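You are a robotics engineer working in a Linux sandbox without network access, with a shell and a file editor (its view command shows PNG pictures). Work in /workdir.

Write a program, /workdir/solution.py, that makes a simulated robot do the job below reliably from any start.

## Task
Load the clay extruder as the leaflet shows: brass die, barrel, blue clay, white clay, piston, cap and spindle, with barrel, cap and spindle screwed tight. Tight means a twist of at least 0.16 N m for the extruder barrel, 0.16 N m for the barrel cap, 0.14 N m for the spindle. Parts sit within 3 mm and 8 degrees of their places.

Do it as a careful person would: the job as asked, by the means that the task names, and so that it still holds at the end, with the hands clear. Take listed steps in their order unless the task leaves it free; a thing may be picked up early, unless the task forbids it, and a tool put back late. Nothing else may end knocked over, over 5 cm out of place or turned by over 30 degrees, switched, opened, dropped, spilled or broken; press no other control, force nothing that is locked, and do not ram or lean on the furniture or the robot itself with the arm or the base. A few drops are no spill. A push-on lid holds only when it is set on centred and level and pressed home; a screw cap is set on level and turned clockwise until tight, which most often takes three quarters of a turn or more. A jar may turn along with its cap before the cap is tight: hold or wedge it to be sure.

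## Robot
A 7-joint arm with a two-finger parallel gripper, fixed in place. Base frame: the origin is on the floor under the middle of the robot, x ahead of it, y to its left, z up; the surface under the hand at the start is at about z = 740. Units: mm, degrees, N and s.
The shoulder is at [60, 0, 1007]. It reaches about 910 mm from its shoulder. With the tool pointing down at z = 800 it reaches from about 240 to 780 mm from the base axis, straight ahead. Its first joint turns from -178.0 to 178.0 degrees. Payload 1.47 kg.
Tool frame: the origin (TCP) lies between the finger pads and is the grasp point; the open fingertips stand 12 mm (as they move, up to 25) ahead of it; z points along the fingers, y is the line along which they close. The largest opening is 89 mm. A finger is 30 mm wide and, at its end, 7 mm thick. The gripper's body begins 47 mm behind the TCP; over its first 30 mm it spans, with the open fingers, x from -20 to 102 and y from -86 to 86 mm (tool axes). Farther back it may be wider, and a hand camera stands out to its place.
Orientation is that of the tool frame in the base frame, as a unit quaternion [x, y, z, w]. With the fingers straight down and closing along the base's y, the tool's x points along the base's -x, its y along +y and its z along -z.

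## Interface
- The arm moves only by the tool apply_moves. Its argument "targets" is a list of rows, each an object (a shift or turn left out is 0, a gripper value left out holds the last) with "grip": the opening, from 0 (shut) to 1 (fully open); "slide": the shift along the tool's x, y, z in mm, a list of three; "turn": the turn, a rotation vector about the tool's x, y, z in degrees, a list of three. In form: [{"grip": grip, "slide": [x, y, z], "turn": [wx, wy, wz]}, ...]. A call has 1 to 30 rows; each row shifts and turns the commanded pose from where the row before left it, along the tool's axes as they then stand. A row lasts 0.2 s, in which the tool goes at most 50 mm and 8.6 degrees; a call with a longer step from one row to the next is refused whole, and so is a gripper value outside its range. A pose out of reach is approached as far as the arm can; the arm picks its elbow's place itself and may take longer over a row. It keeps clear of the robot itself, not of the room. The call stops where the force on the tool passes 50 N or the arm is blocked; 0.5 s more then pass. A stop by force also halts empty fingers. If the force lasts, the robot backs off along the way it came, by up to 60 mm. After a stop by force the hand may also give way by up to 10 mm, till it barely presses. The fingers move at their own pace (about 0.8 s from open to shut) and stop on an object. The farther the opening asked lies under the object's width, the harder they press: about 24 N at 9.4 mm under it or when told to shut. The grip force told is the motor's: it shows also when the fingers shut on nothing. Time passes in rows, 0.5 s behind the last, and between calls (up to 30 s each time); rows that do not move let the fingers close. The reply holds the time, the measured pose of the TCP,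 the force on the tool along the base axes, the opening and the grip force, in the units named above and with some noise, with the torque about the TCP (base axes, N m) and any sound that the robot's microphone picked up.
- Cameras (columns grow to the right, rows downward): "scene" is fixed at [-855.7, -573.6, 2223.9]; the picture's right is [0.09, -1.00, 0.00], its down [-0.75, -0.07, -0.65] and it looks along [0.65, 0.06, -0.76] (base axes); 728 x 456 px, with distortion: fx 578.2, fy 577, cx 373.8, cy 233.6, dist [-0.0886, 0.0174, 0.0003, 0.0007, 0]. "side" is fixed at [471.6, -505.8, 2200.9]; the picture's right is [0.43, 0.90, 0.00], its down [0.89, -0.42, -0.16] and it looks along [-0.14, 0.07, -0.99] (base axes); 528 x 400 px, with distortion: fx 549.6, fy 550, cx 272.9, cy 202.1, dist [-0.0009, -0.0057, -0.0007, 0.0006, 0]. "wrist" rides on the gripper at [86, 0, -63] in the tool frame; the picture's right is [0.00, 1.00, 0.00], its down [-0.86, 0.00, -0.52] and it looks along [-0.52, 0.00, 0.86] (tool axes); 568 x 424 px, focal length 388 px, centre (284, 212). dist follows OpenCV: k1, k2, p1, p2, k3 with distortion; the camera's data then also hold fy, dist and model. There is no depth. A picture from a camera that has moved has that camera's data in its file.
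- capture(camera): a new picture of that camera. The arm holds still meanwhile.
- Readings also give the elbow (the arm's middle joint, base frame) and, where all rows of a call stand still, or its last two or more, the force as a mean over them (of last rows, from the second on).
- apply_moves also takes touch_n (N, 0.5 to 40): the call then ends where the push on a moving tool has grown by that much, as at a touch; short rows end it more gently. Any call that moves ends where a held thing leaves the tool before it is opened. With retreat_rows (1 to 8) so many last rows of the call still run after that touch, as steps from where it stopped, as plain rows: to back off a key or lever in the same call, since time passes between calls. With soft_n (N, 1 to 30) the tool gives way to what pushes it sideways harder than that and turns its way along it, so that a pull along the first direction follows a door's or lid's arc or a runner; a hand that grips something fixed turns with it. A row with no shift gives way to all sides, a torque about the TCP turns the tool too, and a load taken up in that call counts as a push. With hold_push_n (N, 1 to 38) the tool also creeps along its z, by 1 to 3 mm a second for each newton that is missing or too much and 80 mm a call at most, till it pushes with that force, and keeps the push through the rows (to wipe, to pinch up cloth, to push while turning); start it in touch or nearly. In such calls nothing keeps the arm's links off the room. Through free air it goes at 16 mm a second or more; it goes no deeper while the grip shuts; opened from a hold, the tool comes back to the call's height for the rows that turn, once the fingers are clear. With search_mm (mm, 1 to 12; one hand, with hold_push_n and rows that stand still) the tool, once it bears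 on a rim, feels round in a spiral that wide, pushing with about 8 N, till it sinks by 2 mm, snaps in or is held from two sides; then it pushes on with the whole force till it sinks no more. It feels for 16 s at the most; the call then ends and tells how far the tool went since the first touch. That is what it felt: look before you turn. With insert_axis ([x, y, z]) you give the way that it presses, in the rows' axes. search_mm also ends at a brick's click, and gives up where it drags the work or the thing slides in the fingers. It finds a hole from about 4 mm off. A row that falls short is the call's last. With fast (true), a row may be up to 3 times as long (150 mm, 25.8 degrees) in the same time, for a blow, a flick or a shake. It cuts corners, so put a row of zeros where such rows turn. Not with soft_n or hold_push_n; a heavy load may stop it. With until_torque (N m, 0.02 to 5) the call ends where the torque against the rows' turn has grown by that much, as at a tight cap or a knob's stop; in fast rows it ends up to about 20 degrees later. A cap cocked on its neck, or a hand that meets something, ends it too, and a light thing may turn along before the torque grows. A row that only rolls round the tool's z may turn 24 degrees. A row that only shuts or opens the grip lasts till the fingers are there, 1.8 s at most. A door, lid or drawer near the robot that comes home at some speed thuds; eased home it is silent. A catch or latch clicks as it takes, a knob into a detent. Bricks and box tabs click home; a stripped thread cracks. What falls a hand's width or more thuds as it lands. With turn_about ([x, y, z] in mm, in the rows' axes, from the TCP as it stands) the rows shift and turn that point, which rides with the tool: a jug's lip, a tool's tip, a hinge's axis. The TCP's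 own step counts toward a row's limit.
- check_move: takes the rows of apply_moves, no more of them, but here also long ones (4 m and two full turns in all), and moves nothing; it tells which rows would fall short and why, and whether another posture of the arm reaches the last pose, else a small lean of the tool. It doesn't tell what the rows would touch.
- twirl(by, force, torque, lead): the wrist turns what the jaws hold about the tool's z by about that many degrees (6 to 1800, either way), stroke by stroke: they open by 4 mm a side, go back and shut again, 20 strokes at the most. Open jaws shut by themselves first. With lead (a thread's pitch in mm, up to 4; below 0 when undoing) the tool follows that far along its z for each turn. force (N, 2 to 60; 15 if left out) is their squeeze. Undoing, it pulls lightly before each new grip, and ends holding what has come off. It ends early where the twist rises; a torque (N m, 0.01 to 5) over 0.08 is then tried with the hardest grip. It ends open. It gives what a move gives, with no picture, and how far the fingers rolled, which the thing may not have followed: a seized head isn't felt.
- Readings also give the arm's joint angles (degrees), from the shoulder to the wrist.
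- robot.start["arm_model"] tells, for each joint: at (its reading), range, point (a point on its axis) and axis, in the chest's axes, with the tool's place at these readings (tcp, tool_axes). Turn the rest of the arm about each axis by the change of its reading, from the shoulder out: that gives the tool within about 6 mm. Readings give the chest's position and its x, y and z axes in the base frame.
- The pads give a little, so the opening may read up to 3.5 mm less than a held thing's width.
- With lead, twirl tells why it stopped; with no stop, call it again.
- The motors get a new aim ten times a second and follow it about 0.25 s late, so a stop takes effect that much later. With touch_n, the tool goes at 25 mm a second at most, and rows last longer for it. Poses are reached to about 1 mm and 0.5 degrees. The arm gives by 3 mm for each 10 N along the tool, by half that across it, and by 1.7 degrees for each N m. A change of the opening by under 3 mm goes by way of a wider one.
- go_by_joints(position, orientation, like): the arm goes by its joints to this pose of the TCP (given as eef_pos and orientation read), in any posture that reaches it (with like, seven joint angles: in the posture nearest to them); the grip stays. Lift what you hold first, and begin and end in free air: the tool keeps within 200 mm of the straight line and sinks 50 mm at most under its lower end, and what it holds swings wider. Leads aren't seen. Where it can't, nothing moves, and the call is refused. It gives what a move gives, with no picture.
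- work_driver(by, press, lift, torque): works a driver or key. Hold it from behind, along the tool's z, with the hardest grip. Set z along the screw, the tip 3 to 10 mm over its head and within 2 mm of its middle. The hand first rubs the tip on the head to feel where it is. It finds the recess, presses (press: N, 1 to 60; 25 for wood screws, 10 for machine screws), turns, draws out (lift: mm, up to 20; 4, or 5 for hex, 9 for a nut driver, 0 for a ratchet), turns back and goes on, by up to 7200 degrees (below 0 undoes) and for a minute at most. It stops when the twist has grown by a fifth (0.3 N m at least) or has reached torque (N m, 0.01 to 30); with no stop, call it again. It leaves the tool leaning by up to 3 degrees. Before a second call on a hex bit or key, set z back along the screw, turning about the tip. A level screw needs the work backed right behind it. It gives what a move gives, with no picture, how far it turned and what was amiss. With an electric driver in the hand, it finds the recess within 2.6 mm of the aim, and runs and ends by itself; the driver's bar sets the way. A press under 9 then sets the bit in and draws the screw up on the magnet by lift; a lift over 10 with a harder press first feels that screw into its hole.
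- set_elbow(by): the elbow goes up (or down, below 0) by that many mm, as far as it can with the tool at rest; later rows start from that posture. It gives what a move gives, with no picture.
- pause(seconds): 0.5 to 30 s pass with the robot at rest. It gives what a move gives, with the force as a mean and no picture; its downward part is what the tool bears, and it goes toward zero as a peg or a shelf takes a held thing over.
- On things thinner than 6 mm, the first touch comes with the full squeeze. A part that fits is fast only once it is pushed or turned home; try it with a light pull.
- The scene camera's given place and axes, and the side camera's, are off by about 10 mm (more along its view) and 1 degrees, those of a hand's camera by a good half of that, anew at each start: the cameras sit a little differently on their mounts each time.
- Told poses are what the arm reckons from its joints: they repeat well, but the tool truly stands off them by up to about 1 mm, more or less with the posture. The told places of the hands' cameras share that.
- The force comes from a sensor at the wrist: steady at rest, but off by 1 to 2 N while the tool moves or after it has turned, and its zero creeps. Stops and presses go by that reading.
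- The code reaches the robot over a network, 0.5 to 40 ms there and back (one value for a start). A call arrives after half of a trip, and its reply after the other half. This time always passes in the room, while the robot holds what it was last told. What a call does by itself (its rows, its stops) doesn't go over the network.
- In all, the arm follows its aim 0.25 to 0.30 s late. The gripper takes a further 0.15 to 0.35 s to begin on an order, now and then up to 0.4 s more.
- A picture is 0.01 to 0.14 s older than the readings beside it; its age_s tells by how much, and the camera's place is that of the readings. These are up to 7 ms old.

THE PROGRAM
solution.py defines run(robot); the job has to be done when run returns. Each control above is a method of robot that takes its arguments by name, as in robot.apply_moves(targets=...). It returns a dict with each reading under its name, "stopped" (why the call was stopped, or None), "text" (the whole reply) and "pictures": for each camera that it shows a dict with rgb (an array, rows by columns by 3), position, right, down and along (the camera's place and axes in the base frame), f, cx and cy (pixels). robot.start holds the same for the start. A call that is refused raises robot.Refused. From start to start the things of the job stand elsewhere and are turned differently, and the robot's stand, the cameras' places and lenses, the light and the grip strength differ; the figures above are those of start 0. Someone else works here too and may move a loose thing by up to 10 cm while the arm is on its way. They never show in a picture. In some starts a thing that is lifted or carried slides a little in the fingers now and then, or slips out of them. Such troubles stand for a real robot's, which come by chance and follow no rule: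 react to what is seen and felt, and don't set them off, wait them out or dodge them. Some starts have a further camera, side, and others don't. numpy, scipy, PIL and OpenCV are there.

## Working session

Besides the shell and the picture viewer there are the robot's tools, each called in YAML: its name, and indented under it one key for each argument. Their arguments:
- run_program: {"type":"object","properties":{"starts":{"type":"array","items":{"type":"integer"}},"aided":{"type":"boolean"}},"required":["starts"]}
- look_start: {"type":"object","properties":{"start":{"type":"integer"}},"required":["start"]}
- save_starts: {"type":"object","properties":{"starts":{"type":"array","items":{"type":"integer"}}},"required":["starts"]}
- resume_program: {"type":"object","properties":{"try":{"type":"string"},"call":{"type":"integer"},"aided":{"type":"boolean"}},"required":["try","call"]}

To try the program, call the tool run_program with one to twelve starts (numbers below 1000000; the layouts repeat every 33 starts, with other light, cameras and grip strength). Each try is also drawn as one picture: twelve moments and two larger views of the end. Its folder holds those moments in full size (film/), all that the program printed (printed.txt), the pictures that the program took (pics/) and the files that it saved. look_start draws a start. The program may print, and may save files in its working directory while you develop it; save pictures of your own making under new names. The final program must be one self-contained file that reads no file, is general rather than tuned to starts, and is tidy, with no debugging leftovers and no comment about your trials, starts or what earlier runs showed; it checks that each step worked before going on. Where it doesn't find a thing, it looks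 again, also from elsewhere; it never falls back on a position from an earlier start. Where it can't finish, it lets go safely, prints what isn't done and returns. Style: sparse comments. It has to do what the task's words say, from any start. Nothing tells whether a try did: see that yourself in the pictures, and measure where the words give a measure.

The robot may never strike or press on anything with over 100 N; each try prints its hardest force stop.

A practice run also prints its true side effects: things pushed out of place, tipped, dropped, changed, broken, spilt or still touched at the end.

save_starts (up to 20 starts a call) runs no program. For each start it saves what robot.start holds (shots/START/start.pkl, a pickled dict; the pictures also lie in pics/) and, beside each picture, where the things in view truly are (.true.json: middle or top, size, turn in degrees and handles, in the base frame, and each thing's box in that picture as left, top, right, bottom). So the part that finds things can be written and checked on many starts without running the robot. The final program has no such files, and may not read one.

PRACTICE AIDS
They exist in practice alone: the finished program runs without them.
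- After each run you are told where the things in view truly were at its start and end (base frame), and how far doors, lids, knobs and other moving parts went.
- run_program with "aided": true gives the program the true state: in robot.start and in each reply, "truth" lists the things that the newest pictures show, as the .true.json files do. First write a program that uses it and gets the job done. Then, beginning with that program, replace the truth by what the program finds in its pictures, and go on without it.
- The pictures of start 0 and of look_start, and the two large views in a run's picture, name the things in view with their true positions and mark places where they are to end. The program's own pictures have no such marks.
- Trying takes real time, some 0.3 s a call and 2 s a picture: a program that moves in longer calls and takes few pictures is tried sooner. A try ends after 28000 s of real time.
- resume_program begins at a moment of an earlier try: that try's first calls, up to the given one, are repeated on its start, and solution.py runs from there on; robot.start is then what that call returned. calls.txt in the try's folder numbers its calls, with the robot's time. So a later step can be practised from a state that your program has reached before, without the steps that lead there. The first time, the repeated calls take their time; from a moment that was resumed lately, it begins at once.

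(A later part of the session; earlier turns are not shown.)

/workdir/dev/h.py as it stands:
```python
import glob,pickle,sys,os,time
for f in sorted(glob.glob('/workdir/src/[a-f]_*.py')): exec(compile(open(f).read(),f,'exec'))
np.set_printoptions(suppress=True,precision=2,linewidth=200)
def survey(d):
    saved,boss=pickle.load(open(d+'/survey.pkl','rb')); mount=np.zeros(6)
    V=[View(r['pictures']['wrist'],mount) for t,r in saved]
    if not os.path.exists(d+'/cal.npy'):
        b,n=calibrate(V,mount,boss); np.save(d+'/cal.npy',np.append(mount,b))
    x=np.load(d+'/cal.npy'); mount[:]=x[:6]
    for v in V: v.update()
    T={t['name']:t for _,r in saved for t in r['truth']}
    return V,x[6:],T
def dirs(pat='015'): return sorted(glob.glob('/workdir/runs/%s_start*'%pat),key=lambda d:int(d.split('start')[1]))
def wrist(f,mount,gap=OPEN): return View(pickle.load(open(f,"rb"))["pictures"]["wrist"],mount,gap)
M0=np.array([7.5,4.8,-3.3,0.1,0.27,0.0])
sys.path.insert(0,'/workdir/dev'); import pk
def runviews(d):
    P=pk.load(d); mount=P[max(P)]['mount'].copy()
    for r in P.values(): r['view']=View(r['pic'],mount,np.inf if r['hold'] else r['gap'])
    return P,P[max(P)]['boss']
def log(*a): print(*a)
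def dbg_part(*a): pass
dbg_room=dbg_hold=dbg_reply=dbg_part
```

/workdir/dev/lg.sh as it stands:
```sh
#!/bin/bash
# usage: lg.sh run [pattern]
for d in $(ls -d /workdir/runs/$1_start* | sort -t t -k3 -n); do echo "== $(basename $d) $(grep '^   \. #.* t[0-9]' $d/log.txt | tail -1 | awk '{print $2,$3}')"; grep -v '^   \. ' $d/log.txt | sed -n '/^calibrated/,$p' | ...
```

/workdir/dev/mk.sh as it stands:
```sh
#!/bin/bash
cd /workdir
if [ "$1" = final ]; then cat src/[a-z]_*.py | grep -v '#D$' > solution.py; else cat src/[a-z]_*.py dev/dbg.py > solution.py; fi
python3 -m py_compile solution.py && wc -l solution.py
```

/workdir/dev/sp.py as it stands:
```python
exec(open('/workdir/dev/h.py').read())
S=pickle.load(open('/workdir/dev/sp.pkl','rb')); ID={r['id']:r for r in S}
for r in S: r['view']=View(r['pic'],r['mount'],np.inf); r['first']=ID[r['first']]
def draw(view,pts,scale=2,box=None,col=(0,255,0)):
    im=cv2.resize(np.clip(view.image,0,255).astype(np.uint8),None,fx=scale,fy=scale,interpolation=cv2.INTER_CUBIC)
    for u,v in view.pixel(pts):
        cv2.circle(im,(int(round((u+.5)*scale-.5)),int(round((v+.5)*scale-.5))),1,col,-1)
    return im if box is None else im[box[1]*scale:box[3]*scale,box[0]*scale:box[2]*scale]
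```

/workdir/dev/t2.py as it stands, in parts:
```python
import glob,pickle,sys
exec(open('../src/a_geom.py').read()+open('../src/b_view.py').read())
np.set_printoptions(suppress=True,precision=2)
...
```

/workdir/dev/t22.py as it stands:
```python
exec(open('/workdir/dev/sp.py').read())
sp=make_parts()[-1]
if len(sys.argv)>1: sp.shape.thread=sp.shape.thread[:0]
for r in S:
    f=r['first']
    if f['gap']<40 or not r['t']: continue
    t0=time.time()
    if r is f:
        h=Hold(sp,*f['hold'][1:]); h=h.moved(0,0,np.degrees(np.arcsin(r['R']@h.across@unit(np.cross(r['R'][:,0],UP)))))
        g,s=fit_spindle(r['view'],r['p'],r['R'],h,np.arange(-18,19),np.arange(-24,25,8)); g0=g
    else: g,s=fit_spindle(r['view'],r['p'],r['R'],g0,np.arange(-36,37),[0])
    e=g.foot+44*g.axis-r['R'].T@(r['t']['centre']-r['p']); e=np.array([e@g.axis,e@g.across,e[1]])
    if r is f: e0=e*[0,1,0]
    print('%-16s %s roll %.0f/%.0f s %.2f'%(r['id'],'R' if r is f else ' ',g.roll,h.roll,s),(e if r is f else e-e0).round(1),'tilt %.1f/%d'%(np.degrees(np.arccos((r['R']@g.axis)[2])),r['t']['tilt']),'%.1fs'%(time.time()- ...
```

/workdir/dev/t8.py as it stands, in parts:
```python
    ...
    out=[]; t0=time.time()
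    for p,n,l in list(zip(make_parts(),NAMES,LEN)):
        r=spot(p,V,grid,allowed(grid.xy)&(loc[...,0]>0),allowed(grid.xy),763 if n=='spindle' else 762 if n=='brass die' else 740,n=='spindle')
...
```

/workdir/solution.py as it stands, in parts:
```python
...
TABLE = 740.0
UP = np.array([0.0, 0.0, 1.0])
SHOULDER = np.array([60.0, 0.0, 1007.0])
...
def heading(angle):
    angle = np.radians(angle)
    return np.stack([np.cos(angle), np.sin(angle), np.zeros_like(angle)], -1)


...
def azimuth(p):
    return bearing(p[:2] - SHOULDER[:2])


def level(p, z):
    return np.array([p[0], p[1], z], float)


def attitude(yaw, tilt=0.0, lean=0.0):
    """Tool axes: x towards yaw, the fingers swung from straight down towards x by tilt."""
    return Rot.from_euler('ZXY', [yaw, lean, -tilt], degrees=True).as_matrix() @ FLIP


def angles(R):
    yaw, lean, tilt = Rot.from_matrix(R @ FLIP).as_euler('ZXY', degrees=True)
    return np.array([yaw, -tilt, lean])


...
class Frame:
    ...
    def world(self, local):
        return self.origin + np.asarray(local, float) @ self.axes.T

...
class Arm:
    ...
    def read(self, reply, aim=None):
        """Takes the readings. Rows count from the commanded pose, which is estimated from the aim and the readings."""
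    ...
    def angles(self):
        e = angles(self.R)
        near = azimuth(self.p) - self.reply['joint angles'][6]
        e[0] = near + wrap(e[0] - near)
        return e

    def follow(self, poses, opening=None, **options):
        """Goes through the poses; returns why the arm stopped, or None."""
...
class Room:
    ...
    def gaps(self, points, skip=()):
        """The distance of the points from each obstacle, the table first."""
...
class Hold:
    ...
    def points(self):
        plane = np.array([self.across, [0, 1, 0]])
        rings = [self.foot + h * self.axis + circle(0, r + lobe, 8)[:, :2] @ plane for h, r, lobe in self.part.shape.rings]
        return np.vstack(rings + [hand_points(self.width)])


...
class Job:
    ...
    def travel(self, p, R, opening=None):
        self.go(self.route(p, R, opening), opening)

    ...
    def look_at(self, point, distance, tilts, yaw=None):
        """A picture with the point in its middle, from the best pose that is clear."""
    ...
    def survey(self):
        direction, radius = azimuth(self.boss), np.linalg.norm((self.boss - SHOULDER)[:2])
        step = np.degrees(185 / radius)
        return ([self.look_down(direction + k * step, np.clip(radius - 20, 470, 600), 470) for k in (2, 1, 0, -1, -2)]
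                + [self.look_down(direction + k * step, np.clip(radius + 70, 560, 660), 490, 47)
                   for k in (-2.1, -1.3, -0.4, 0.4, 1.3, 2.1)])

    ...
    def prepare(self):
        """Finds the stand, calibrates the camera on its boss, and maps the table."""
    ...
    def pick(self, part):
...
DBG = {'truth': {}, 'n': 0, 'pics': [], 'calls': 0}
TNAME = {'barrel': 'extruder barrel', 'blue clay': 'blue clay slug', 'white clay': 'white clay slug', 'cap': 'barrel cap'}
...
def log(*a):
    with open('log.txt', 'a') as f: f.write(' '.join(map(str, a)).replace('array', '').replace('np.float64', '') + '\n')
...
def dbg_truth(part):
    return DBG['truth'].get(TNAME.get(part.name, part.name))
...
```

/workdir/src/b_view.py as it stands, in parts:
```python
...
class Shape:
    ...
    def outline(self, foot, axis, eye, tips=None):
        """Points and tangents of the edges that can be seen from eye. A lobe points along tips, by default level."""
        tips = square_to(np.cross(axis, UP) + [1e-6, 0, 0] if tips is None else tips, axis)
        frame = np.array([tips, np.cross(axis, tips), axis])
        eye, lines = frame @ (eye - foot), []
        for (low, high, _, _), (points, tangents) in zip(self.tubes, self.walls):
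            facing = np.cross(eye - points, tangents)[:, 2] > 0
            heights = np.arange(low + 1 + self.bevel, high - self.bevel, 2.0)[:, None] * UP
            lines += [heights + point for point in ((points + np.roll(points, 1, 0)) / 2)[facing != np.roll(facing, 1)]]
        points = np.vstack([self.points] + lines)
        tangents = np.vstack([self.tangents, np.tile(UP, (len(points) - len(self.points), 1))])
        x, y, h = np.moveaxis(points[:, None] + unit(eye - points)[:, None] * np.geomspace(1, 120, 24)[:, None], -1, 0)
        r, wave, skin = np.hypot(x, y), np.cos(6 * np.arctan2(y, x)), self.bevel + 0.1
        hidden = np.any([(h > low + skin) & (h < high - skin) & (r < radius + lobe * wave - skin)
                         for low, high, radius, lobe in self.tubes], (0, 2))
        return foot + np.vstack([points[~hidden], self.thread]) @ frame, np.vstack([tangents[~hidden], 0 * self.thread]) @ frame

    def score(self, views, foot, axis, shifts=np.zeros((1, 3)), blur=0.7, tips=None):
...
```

```bash
cd /workdir; sed 's/for p,n,l in list(zip(make_parts(),NAMES,LEN)):/for p,n,l in list(zip(make_parts(),NAMES,LEN))[-1:]*2:\n        if len(out): p.shape.thread=p.shape.thread[:0]/' dev/t8.py > /tmp/t8b.py; (python3 /tmp/t8b.py > /tmp/a.txt & python3 dev/t8.py > /tmp/b.txt; wait); cat /tmp/a.txt /tmp/b.txt
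```

```text
t0 spin 0.31/0.12 e2 | spin 0.25/0.09 e2 11.6s
t1 spin 0.32/0.17 e1 | spin 0.27/0.12 e2 13.2s
t2 spin 0.31/0.13 e1 | spin 0.23/0.09 e2 12.4s
t3 spin 0.35/0.13 e1 | spin 0.29/0.10 e1 13.8s
t5 spin 0.30/0.14 e2 | spin 0.26/0.08 e2 13.0s
t6 spin 0.33/0.17 e1 | spin 0.28/0.14 e1 11.2s
t7 spin 0.32/0.16 e1 | spin 0.25/0.11 e1 13.6s
14 spin 0.26/0.14 e1 | spin 0.19/0.19 e71 10.4s
21 spin 0.31/0.11 e2 | spin 0.24/0.09 e2 11.5s
23 spin 0.25/0.15 e1 | spin 0.16/0.07 e2 10.4s
27 spin 0.34/0.12 e2 | spin 0.29/0.09 e2 12.4s
32 spin 0.34/0.15 e2 | spin 0.29/0.11 e2 11.7s
t0 spin 0.31/0.12 e1 | spin 0.25/0.09 e1 10.9s
t3 spin 0.36/0.14 e1 | spin 0.31/0.10 e1 12.8s
t0 bras 0.49/0.00 e1 | barr 0.27/0.09 e1 | blue 0.59/0.10 e1 | whit 0.47/0.18 e2 | pist 0.46/0.16 e2 | cap 0.42/0.12 e2 | spin 0.31/0.12 e2 16.1s
t1 bras 0.54/0.00 e1 | barr 0.36/0.09 e1 | blue 0.61/0.14 e2 | whit 0.52/0.11 e0 | pist 0.46/0.20 e1 | cap 0.43/0.15 e1 | spin 0.32/0.17 e1 19.8s
t2 bras 0.43/0.00 e1 | barr 0.29/0.06 e1 | blue 0.52/0.08 e1 | whit 0.50/0.10 e0 | pist 0.45/0.15 e2 | cap 0.38/0.12 e1 | spin 0.31/0.13 e1 20.5s
t3 bras 0.48/0.00 e1 | barr 0.33/0.11 e0 | blue 0.59/0.11 e1 | whit 0.47/0.13 e1 | pist 0.44/0.19 e1 | cap 0.39/0.12 e0 | spin 0.35/0.13 e1 18.9s
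t5 bras 0.42/0.00 e3 | barr 0.33/0.06 e2 | blue 0.54/0.12 e2 | whit 0.48/0.19 e2 | pist 0.43/0.16 e2 | cap 0.38/0.13 e2 | spin 0.30/0.14 e2 18.3s
t6 bras 0.40/0.00 e2 | barr 0.29/0.11 e1 | blue 0.52/0.14 e1 | whit 0.49/0.11 e1 | pist 0.42/0.16 e1 | cap 0.41/0.12 e1 | spin 0.33/0.17 e1 18.3s
t7 bras 0.55/0.00 e1 | barr 0.39/0.22 e2 | blue 0.63/0.12 e2 | whit 0.52/0.18 e2 | pist 0.54/0.06 e1 | cap 0.45/0.15 e2 | spin 0.32/0.16 e1 17.4s
14 bras 0.31/0.00 e2 | barr 0.27/0.04 e2 | blue 0.48/0.11 e1 | whit 0.30/0.16 e2 | pist 0.44/0.14 e1 | cap 0.35/0.13 e2 | spin 0.26/0.14 e1 17.3s
21 bras 0.41/0.00 e1 | barr 0.35/0.23 e1 | blue 0.63/0.10 e1 | whit 0.47/0.14 e0 | pist 0.48/0.18 e2 | cap 0.45/0.14 e1 | spin 0.31/0.11 e2 14.3s
23 bras 0.55/0.00 e2 | barr 0.28/0.15 e2 | blue 0.55/0.12 e2 | whit 0.49/0.11 e2 | pist 0.50/0.24 e2 | cap 0.34/0.17 e3 | spin 0.25/0.15 e1 19.3s
27 bras 0.42/0.00 e1 | barr 0.32/0.17 e2 | blue 0.58/0.13 e1 | whit 0.48/0.17 e1 | pist 0.45/0.16 e1 | cap 0.43/0.13 e1 | spin 0.34/0.12 e2 19.1s
32 bras 0.42/0.00 e1 | barr 0.31/0.06 e1 | blue 0.58/0.10 e1 | whit 0.46/0.17 e1 | pist 0.51/0.12 e1 | cap 0.44/0.12 e1 | spin 0.34/0.15 e2 18.3s
t0 bras 0.42/0.00 e1 | barr 0.23/0.09 e2 | blue 0.53/0.11 e2 | whit 0.47/0.17 e2 | pist 0.39/0.18 e1 | cap 0.43/0.14 e1 | spin 0.31/0.12 e1 17.7s
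t3 bras 0.48/0.00 e1 | barr 0.33/0.11 e1 | blue 0.59/0.13 e1 | whit 0.47/0.13 e1 | pist 0.42/0.17 e1 | cap 0.40/0.11 e1 | spin 0.36/0.14 e1 13.9s
```

```bash
cd /workdir && python3 - <<'EOF'
def sub(f, a, b):
    s = open(f).read()
    assert s.count(a) == 1, (f, s.count(a), a)
    open(f, 'w').write(s.replace(a, b))
sub('src/b_view.py','''        return foot + np.vstack([points[~hidden], self.thread]) @ frame, np.vstack([tangents[~hidden], 0 * self.thread]) @ frame
''','''        texture = self.thread if np.linalg.norm(eye - self.length / 2 * UP) > 135 else self.thread[:0]
        return foot + np.vstack([points[~hidden], texture]) @ frame, np.vstack([tangents[~hidden], 0 * texture]) @ frame
''')
EOF
cat > dev/e10.py <<'EOF'

def run(robot):
    job = Job(robot); job.prepare(); arm = job.arm
    rng = np.random.default_rng(int(abs(job.boss[0] * 100)))
    for part in job.parts:
        try:
            job.pick(part)
            start = arm.p.copy(); e = arm.angles(); tilt = rng.choice([0, 0, 25, 45]) * (part is not job.spindle)
            spots = job.room.table.world([(x, y, 20) for x in np.arange(130, 300, 40) for y in np.arange(-300, 301, 40)])
            space = job.room.gaps(spots, [part])[1:].min(0) - 2 * np.maximum(np.abs(np.linalg.norm((spots - SHOULDER)[:, :2], axis=1) - 520) - 100, 0)
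            p = level(spots[np.argsort(-space)[rng.integers(3)]], TABLE + rng.uniform(190, 240))
            job.travel(p, attitude(azimuth(p), tilt + job.hold.tilt * (part is not job.spindle)))
            arm.follow([(arm.p + k * 20 * heading(azimuth(p) + 90), arm.R) for k in (1, 2, 3, 4)], 75)
            job.hold = None; part.foot = None; robot.pause(seconds=3)
            near = level(arm.p, TABLE + 30); n = DBG['n']; DBG['truth'].pop(TNAME.get(part.name, part.name), None)
            [job.look_at(near, 380, [31, 45, 15], azimuth(near) + turn) for turn in (-60, 60, 0)]
            t = dbg_truth(part)
            if not t: job.survey(); t = dbg_truth(part)
            log('DROP', part.name, 'tilt', tilt, 'from', near, 'pics', n + 1, DBG['n'], t and (t['centre'], t['tilt'], t['yaw']), t and '%.0f mm' % np.linalg.norm((near - t['centre'])[:2]))
            if t: part.foot, part.axis = level(t['centre'], TABLE), UP
        except Trouble as e:
            log('TROUBLE', part.name, e); job.hold = None
    job.survey()
EOF
dev/mk.sh && cat dev/e10.py >> solution.py
```

```text
1403 solution.py
```

run_program:
  starts: [4,8,9,10,11]
  aided: true

```text
start 4: the program ran to its end; ended at 312 s after 190 calls; force stops 0; side effects: ext cap was dropped, not set down; ext die brass was dropped, not set down; ext spindle was dropped, not set down; picture: runs/021_start4/film.png
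truly, at the start (base frame, mm): brass die middle [413.0, 655.0, 774.0], turned -35.0 degrees; blue clay slug middle [565.0, 57.0, 753.0], turned 157.0 degrees; white clay slug middle [589.0, 491.0, 753.0], turned 7.0 degrees; piston middle [377.0, 538.0, 751.0], turned -147.0 degrees; extruder barrel middle [493.0, 261.0, 792.0], turned 129.0 degrees; barrel cap middle [397.0, 359.0, 755.0], turned 145.0 degrees; spindle middle [234.0, 564.0, 763.0], turned -134.0 degrees
truly, at the end (base frame, mm): brass die middle [154.0, 574.0, 752.0], turned -45.0 degrees; blue clay slug middle [798.0, -187.0, 756.0], turned 89.0 degrees; white clay slug middle [736.0, 152.0, 753.0], turned -63.0 degrees; piston middle [419.0, 558.0, 751.0], turned -154.0 degrees; extruder barrel middle [633.0, 303.0, 784.0], turned 100.0 degrees; barrel cap middle [320.0, 401.0, 755.0], turned 33.0 degrees; spindle middle [567.0, 59.0, 756.0], turned -28.0 degrees; steel die middle [372.0, 684.0, 774.0], turned -35.0 degrees

start 8: the program ran to its end; ended at 290 s after 171 calls; force stops 0; side effects: ext die brass was dropped, not set down; ext barrel was dropped, not set down; ext cap was dropped, not set down; picture: runs/021_start8/film.png
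truly, at the start (base frame, mm): brass die middle [249.0, 545.0, 774.0], turned -46.0 degrees; blue clay slug middle [490.0, 176.0, 753.0], turned -152.0 degrees; white clay slug middle [403.0, 354.0, 753.0], turned -36.0 degrees; piston middle [459.0, 556.0, 751.0], turned -7.0 degrees; extruder barrel middle [148.0, 491.0, 792.0], turned -152.0 degrees; barrel cap middle [449.0, 275.0, 755.0], turned 78.0 degrees; spindle middle [393.0, 203.0, 763.0], turned -134.0 degrees; black die middle [284.0, 509.0, 774.0], turned -46.0 degrees; die rack middle [266.0, 527.0, 758.0], turned -46.0 degrees; steel die middle [214.0, 581.0, 774.0], turned -46.0 degrees
truly, at the end (base frame, mm): brass die middle [624.0, 16.0, 752.0], turned 175.0 degrees; blue clay slug middle [584.0, 156.0, 756.0], turned -169.0 degrees; white clay slug middle [702.0, 107.0, 756.0], turned -64.0 degrees; piston middle [504.0, 254.0, 751.0], turned 114.0 degrees; extruder barrel middle [227.0, 445.0, 792.0], turned -156.0 degrees; barrel cap middle [363.0, 407.0, 755.0], turned -149.0 degrees; spindle middle [392.0, 190.0, 755.0], turned -151.0 degrees; steel die middle [214.0, 580.0, 774.0], turned -46.0 degrees; black die middle [284.0, 509.0, 774.0], turned -46.0 degrees; die rack middle [266.0, 527.0, 758.0], turned -46.0 degrees

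start 9: the program crashed; ended at 292 s after 173 calls; force stops 0; side effects: ext spindle was dropped, not set down; ext die brass was dropped, not set down; ext cap was dropped, not set down; picture: runs/021_start9/film.png
truly, at the start (base frame, mm): brass die middle [325.0, 534.0, 774.0], turned -48.0 degrees; blue clay slug middle [741.0, 91.0, 753.0], turned -35.0 degrees; white clay slug middle [312.0, 425.0, 753.0], turned -95.0 degrees; piston middle [184.0, 512.0, 751.0], turned -11.0 degrees; extruder barrel middle [607.0, 164.0, 792.0], turned -144.0 degrees; barrel cap middle [527.0, 307.0, 755.0], turned 131.0 degrees; spindle middle [638.0, 292.0, 763.0], turned -33.0 degrees; steel die middle [292.0, 571.0, 774.0], turned -48.0 degrees; black die middle [359.0, 497.0, 774.0], turned -48.0 degrees; die rack middle [342.0, 515.0, 758.0], turned -48.0 degrees
truly, at the end (base frame, mm): brass die middle [577.0, 240.0, 753.0], turned -138.0 degrees; blue clay slug middle [461.0, 388.0, 756.0], turned -79.0 degrees; white clay slug middle [660.0, 349.0, 756.0], turned 16.0 degrees; piston middle [154.0, 585.0, 751.0], turned -13.0 degrees; extruder barrel middle [735.0, 246.0, 763.0], turned 66.0 degrees; barrel cap middle [487.0, 319.0, 755.0], turned -120.0 degrees; spindle middle [714.0, 189.0, 756.0], turned 66.0 degrees; steel die middle [292.0, 571.0, 774.0], turned -48.0 degrees; black die middle [359.0, 497.0, 774.0], turned -48.0 degrees; die rack middle [342.0, 515.0, 758.0], turned -48.0 degrees
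Traceback (most recent call last):
  File "solution.py", line 1426, in run
    job.survey()
    ~~~~~~~~~~^^
  File "solution.py", line 914, in survey
    + [self.look_down(direction + k * step, np.clip(radius + 70, 560, 660), 490, 47)
       ~~~~~~~~~~~~~~^^^^^^^^^^^^^^^^^^^^^^^^^^^^^^^^^^^^^^^^^^^^^^^^^^^^^^^^^^^^^^^
  File "solution.py", line 896, in look_down
    self.travel(p, R, OPEN) if self.room else self.soar(p, R)
    ~~~~~~~~~~~^^^^^^^^^^^^
  File "solution.py", line 854, in travel
    self.must(self.arm.follow(self.route(p, R, opening), opening))
    ~~~~~~~~~^^^^^^^^^^^^^^^^^^^^^^^^^^^^^^^^^^^^^^^^^^^^^^^^^^^^^
  File "solution.py", line 843, in must
    raise Trouble(stopped)
<run_path>.Trouble: the arm falls short

start 10: the program ran to its end; ended at 337 s after 197 calls; force stops 0; side effects: ext barrel was dropped, not set down; ext spindle was dropped, not set down; ext cap was dropped, not set down; ext die brass was dropped, not set down; picture: runs/021_start10/film.png
truly, at the start (base frame, mm): brass die middle [407.0, 535.0, 774.0], turned -20.0 degrees; blue clay slug middle [665.0, 1.0, 753.0], turned 84.0 degrees; white clay slug middle [601.0, 348.0, 753.0], turned 117.0 degrees; piston middle [240.0, 386.0, 751.0], turned 126.0 degrees; extruder barrel middle [399.0, 382.0, 792.0], turned 16.0 degrees; barrel cap middle [324.0, 304.0, 755.0], turned 98.0 degrees; spindle middle [202.0, 468.0, 763.0], turned -167.0 degrees; steel die middle [360.0, 552.0, 774.0], turned -20.0 degrees; black die middle [454.0, 517.0, 774.0], turned -20.0 degrees; die rack middle [431.0, 526.0, 758.0], turned -20.0 degrees
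truly, at the end (base frame, mm): brass die middle [459.0, 303.0, 753.0], turned 12.0 degrees; blue clay slug middle [686.0, 71.0, 753.0], turned 96.0 degrees; white clay slug middle [525.0, 151.0, 753.0], turned -87.0 degrees; piston middle [553.0, 173.0, 751.0], turned 48.0 degrees; extruder barrel middle [675.0, 204.0, 789.0], turned -15.0 degrees; barrel cap middle [335.0, 472.0, 755.0], turned 86.0 degrees; spindle middle [529.0, 431.0, 756.0], turned 145.0 degrees; steel die middle [360.0, 553.0, 774.0], turned -21.0 degrees; black die middle [454.0, 518.0, 774.0], turned -21.0 degrees; slip tub middle [329.0, 788.0, 783.0], turned -45.0 degrees; die rack middle [431.0, 527.0, 758.0], turned -21.0 degrees

start 11: the program ran to its end; ended at 275 s after 164 calls; force stops 0; side effects: ext cap was dropped, not set down; ext spindle was dropped, not set down; picture: runs/021_start11/film.png
truly, at the start (base frame, mm): brass die middle [338.0, 566.0, 774.0], turned -48.0 degrees; blue clay slug middle [638.0, 76.0, 753.0], turned 141.0 degrees; white clay slug middle [720.0, 26.0, 753.0], turned -37.0 degrees; piston middle [450.0, 341.0, 751.0], turned 48.0 degrees; extruder barrel middle [504.0, 253.0, 792.0], turned 135.0 degrees; barrel cap middle [594.0, 164.0, 755.0], turned 124.0 degrees; spindle middle [667.0, 433.0, 763.0], turned -94.0 degrees; leaflet middle [850.0, 177.0, 873.0], turned -39.0 degrees
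truly, at the end (base frame, mm): brass die middle [338.0, 567.0, 774.0], turned -46.0 degrees; blue clay slug middle [635.0, 112.0, 753.0], turned 143.0 degrees; white clay slug middle [112.0, 548.0, 756.0], turned 59.0 degrees; piston middle [302.0, 431.0, 756.0], turned 80.0 degrees; extruder barrel middle [527.0, 154.0, 764.0], turned -161.0 degrees; barrel cap middle [337.0, 381.0, 755.0], turned -166.0 degrees; spindle middle [454.0, 393.0, 756.0], turned 177.0 degrees; steel die middle [305.0, 604.0, 774.0], turned -48.0 degrees; black die middle [371.0, 529.0, 774.0], turned -48.0 degrees; die rack middle [355.0, 548.0, 758.0], turned -48.0 degrees; slip tub middle [364.0, 824.0, 783.0], turned -45.0 degrees
```

```bash
cd /workdir; dev/lg.sh 021 'DROP|TROUBLE' 200 | sed -E 's/from \[[^]]*\]//'; sed -n '/^calibrated/,/^plan barrel/p' runs/021_start11/log.txt | grep -v picture | cut -c1-220 | head; grep -B4 OUTOF runs/021_start9/log.txt | grep -v picture | cut -c1-300
```

```text
== 021_start4 #183 t312
DROP brass die tilt 45  pics 22 24 ([154.0, 574.0, 752.0], 180, -45.0) 138 mm
DROP barrel tilt 25  pics 27 29 ([633.0, 303.0, 785.0], 65, 100.0) 112 mm
DROP blue clay tilt 25  pics 32 34 ([798.0, -187.0, 756.0], 91, 89.0) 427 mm
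DROP white clay tilt 25  pics 37 39 ([736.0, 152.0, 753.0], 0, -63.0) 143 mm
TROUBLE piston no clear way for the arm
DROP cap tilt 0  pics 44 46 ([320.0, 401.0, 755.0], 0, 33.0) 68 mm
DROP spindle tilt 0  pics 53 55 ([567.0, 59.0, 756.0], 75, -28.0) 222 mm
== 021_start8 #165 t290
DROP brass die tilt 0  pics 22 24 ([624.0, 16.0, 752.0], 180, 175.0) 146 mm
TROUBLE barrel no clear way for the arm
DROP blue clay tilt 0  pics 29 31 ([584.0, 156.0, 756.0], 91, -169.0) 64 mm
DROP white clay tilt 25  pics 34 36 ([702.0, 107.0, 756.0], 91, -64.0) 94 mm
DROP piston tilt 25  pics 39 41 ([504.0, 254.0, 751.0], 180, 114.0) 222 mm
DROP cap tilt 0  pics 44 46 ([363.0, 407.0, 755.0], 0, -149.0) 54 mm
TROUBLE spindle stopped in row 3: the held thing left the tool; the commanded pose is now the measured one
== 021_start9 #168 t292
DROP brass die tilt 25  pics 23 25 ([577.0, 240.0, 753.0], 55, -138.0) 81 mm
TROUBLE barrel no clear way for the arm
DROP blue clay tilt 0  pics 30 32 ([461.0, 388.0, 756.0], 91, -79.0) 67 mm
DROP white clay tilt 25  pics 35 37 ([660.0, 349.0, 756.0], 91, 16.0) 116 mm
TROUBLE piston it is not in the fingers
DROP cap tilt 0  pics 41 43 ([487.0, 319.0, 755.0], 0, -120.0) 44 mm
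DROP spindle tilt 0  pics 46 48 ([714.0, 189.0, 756.0], 75, 66.0) 54 mm
== 021_start10 #189 t337
DROP brass die tilt 0  pics 23 25 ([446.0, 313.0, 758.0], 90, 19.0) 128 mm
DROP barrel tilt 25  pics 28 30 ([675.0, 204.0, 789.0], 58, -15.0) 112 mm
DROP blue clay tilt 25  pics 33 35 ([686.0, 71.0, 753.0], 0, 96.0) 94 mm
DROP white clay tilt 0  pics 38 40 ([525.0, 151.0, 753.0], 180, -87.0) 52 mm
DROP piston tilt 0  pics 43 45 ([553.0, 173.0, 751.0], 0, 48.0) 34 mm
DROP cap tilt 25  pics 48 50 ([335.0, 472.0, 755.0], 180, 86.0) 127 mm
DROP spindle tilt 0  pics 53 55 ([529.0, 431.0, 756.0], 75, 145.0) 298 mm
== 021_start11 #159 t275
TROUBLE brass die no clear way for the arm
TROUBLE barrel no clear way for the arm
TROUBLE blue clay no clear way for the arm
DROP white clay tilt 0  pics 30 32 ([112.0, 548.0, 756.0], 91, 59.0) 118 mm
DROP piston tilt 0  pics 35 37 ([302.0, 431.0, 756.0], 90, 80.0) 106 mm
DROP cap tilt 0  pics 40 42 ([337.0, 381.0, 755.0], 0, -166.0) 44 mm
DROP spindle tilt 0  pics 45 47 ([454.0, 393.0, 756.0], 75, 177.0) 92 mm
calibrated [ 4.6 -1.8  4.6 -0.1  0.4  0.1] [512.7 308.1 814. ]
   . #45 t94 [338.6 567.1 873. ] [133.8   0.    0.3] F [ 0.2  0.4 -0.4] gap 52.0 j [ 42  41  31  80 -21  65 -58]   
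plan brass die 2.3 [134.  -0.   0.] theta 0 52
confirm brass die 0.44 [0.7 0.1 0. ]
  TRUE brass die [338.0, 566.0, 774.0] tilt 0 yaw -48.0 err [0.9 0.8 0. ] 
   . #47 t98 [338.5 567.4 802.4] [133.7   0.1   0.3] F [-0.2  0.   0.1] gap 52.0 j [ 43  46  28  83 -24  57 -56]   
   . #48 t100 [338.9 567.5 802.7] [133.7  -0.    0. ] F [-0.2  0.3  0.5] gap 36.0 j [ 43  46  28  84 -24  57 -56]   
  HOLD brass die [339.0, 567.0, 774.0] tilt 0 mine 0.0 err(tool) [-0.   0.3  0. ] off axis [-173.7  258.9]
see_offset brass die [-1.   0.3  0. ] 0.28
  HOLD brass die [339.0, 567.0, 774.0] tilt 0 mine 0.0 err(tool) [-1.   0.3  0. ] off axis [-173.7  258.9]
   . #164 t289 [ 501.   474.3 1123.1] [47.1 47.  -0.2] F [ 0.2 -0.2 -0.4] gap 88.7 j [152 -19 -98 107 -40  27  27]   
   . #166 t290 [ 351.4  577.9 1123.8] [63.  47.2 -0.3] F [ 0.3 -0.2  0.3] gap 88.7 j [168 -19 -98 107 -42  27  28]   
   . #168 t292 [ 256.3  617.  1123.8] [72.4 47.2 -0.2] F [0.2 0.  0.2] gap 88.7 j [176 -27 -92 106 -54  32  35]  {'out of reach, approached as far as the arm can': 'row 3 (row 3: joint 1 at its end (1 is at the shoulder); short by 19.0 mm and 2.0 degrees)'} OUTOFREACH
```

```bash
cd /workdir && grep '^room' runs/021_start*/log.txt | cut -c1-260; sed -n '/^plan brass/,/^plan barrel/p' runs/021_start11/log.txt | grep -v picture | cut -c1-200 | tail -5; sed -n '/^plan barrel/,/^plan blue/p' runs/021_start8/log.txt | grep -v picture | cut -c1-200 | tail -4;
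```

```text
runs/021_start10/log.txt:room 45.0 45.0 [200.  -0.  74.] 562.0 easel (([ 286. , -341.5,    0. ]), (42.5)) [-1.4 -3. ] rack (([430.6, 523.1, 740. ]), (159.0)) [431.0, 526.0, 758.0]
runs/021_start11/log.txt:room 45.0 45.0 [200.  -0.  74.] 564.0 easel (([ 251.2, -341.6,    0. ]), (51.0)) [1.  0.9] rack (([354.9, 548.2, 740. ]), (132.0)) [355.0, 548.0, 758.0]
runs/021_start4/log.txt:room 45.0 45.0 [198.   0.  74.] 564.0 easel (([ 274.6, -259.2,    0. ]), (33.5)) [-1.5 -0.9] rack (([432.9, 640.5, 740. ]), (145.5)) [433.0, 641.0, 758.0]
runs/021_start8/log.txt:room 45.0 45.0 [200.  -0.  74.] 563.9999999999999 easel (([ 251.8, -354.9,    0. ]), (58.0)) [-0.2 -0.3] rack (([266.9, 526.6, 740. ]), (133.5)) [266.0, 527.0, 758.0]
runs/021_start9/log.txt:room 45.0 45.0 [198.   0.  74.] 564.0 easel (([ 298., -192.,    0.]), (44.0)) [0.4 1.3] rack (([341.7, 516.1, 740. ]), (132.0)) [342.0, 515.0, 758.0]
  HOLD brass die [339.0, 567.0, 774.0] tilt 0 mine 0.0 err(tool) [-1.   0.3  0. ] off axis [-173.7  258.9]
   . #52 t101 [339.1 567.2 833.4] [133.7  -0.    0. ] F [ 0.1  0.1 -0.5] gap 36.0 j [ 42  43  29  83 -23  60 -57]   
TROUBLE brass die no clear way for the arm
   . #53 t105 [503.  253.6 901.3] [79.8  0.5  0. ] F [-0.3  0.3 -0.1] gap 56.9 j [ 12  12  19 114  -4  54 -47]   
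plan barrel 0.5 [80. -0.  0.] theta 0 57
   . #70 t140 [ 142.9  467.3 1099.7] [79.9 -0.1  0.2] F [ 0.4  0.1 -1.5] gap 41.3 j [24 -1 56 96  1 85  0]   
   . #71 t142 [ 143.   467.2 1100.3] [79.9  0.1  0.1] F [-0.1 -0.1 -1.3] gap 41.3 j [24 -1 56 95  1 85  0]   
   . #72 t146 [490.4 176.9 844.7] [22.3 -0.1  0. ] F [ 0.2 -0.1 -0.4] gap 46.4 j [ -2  10  25 128  -6  44   4]  {'heard': 'thud'} 
plan blue clay 0.8 [22. -0.  0.] theta 0 47
```

```bash
cd /workdir; ls; ls dev src; wc -l src/*.py
```

```text
__pycache__
dev
pics
runs
shots
show.py
solution.py
src
src_v1
src_v2
start0
dev:
base.py
cal0.py
dbg.py
e1.py
e10.py
e2.py
e3.py
e4.py
e5.py
e6.py
e7.py
e8.py
e9.py
fit.pkl
fix0.npy
h.py
lg.sh
mk.sh
mos.py
pk.py
sheet.py
sp.pkl
sp.py
st.py
t1.py
t10.py
t11.py
t12.py
t13.py
t14.py
t15.py
t16.py
t17.py
t18.py
t19.py
t2.py
t20.py
t21.py
t22.py
t3.py
t4.py
t5.py
t6.py
t7.py
t8.py
t9.py
vis0.py

src:
a_geom.py
b_view.py
c_find.py
d_arm.py
e_room.py
f_job.py
   71 src/a_geom.py
  207 src/b_view.py
  191 src/c_find.py
   98 src/d_arm.py
  147 src/e_room.py
  651 src/f_job.py
 1365 total
```

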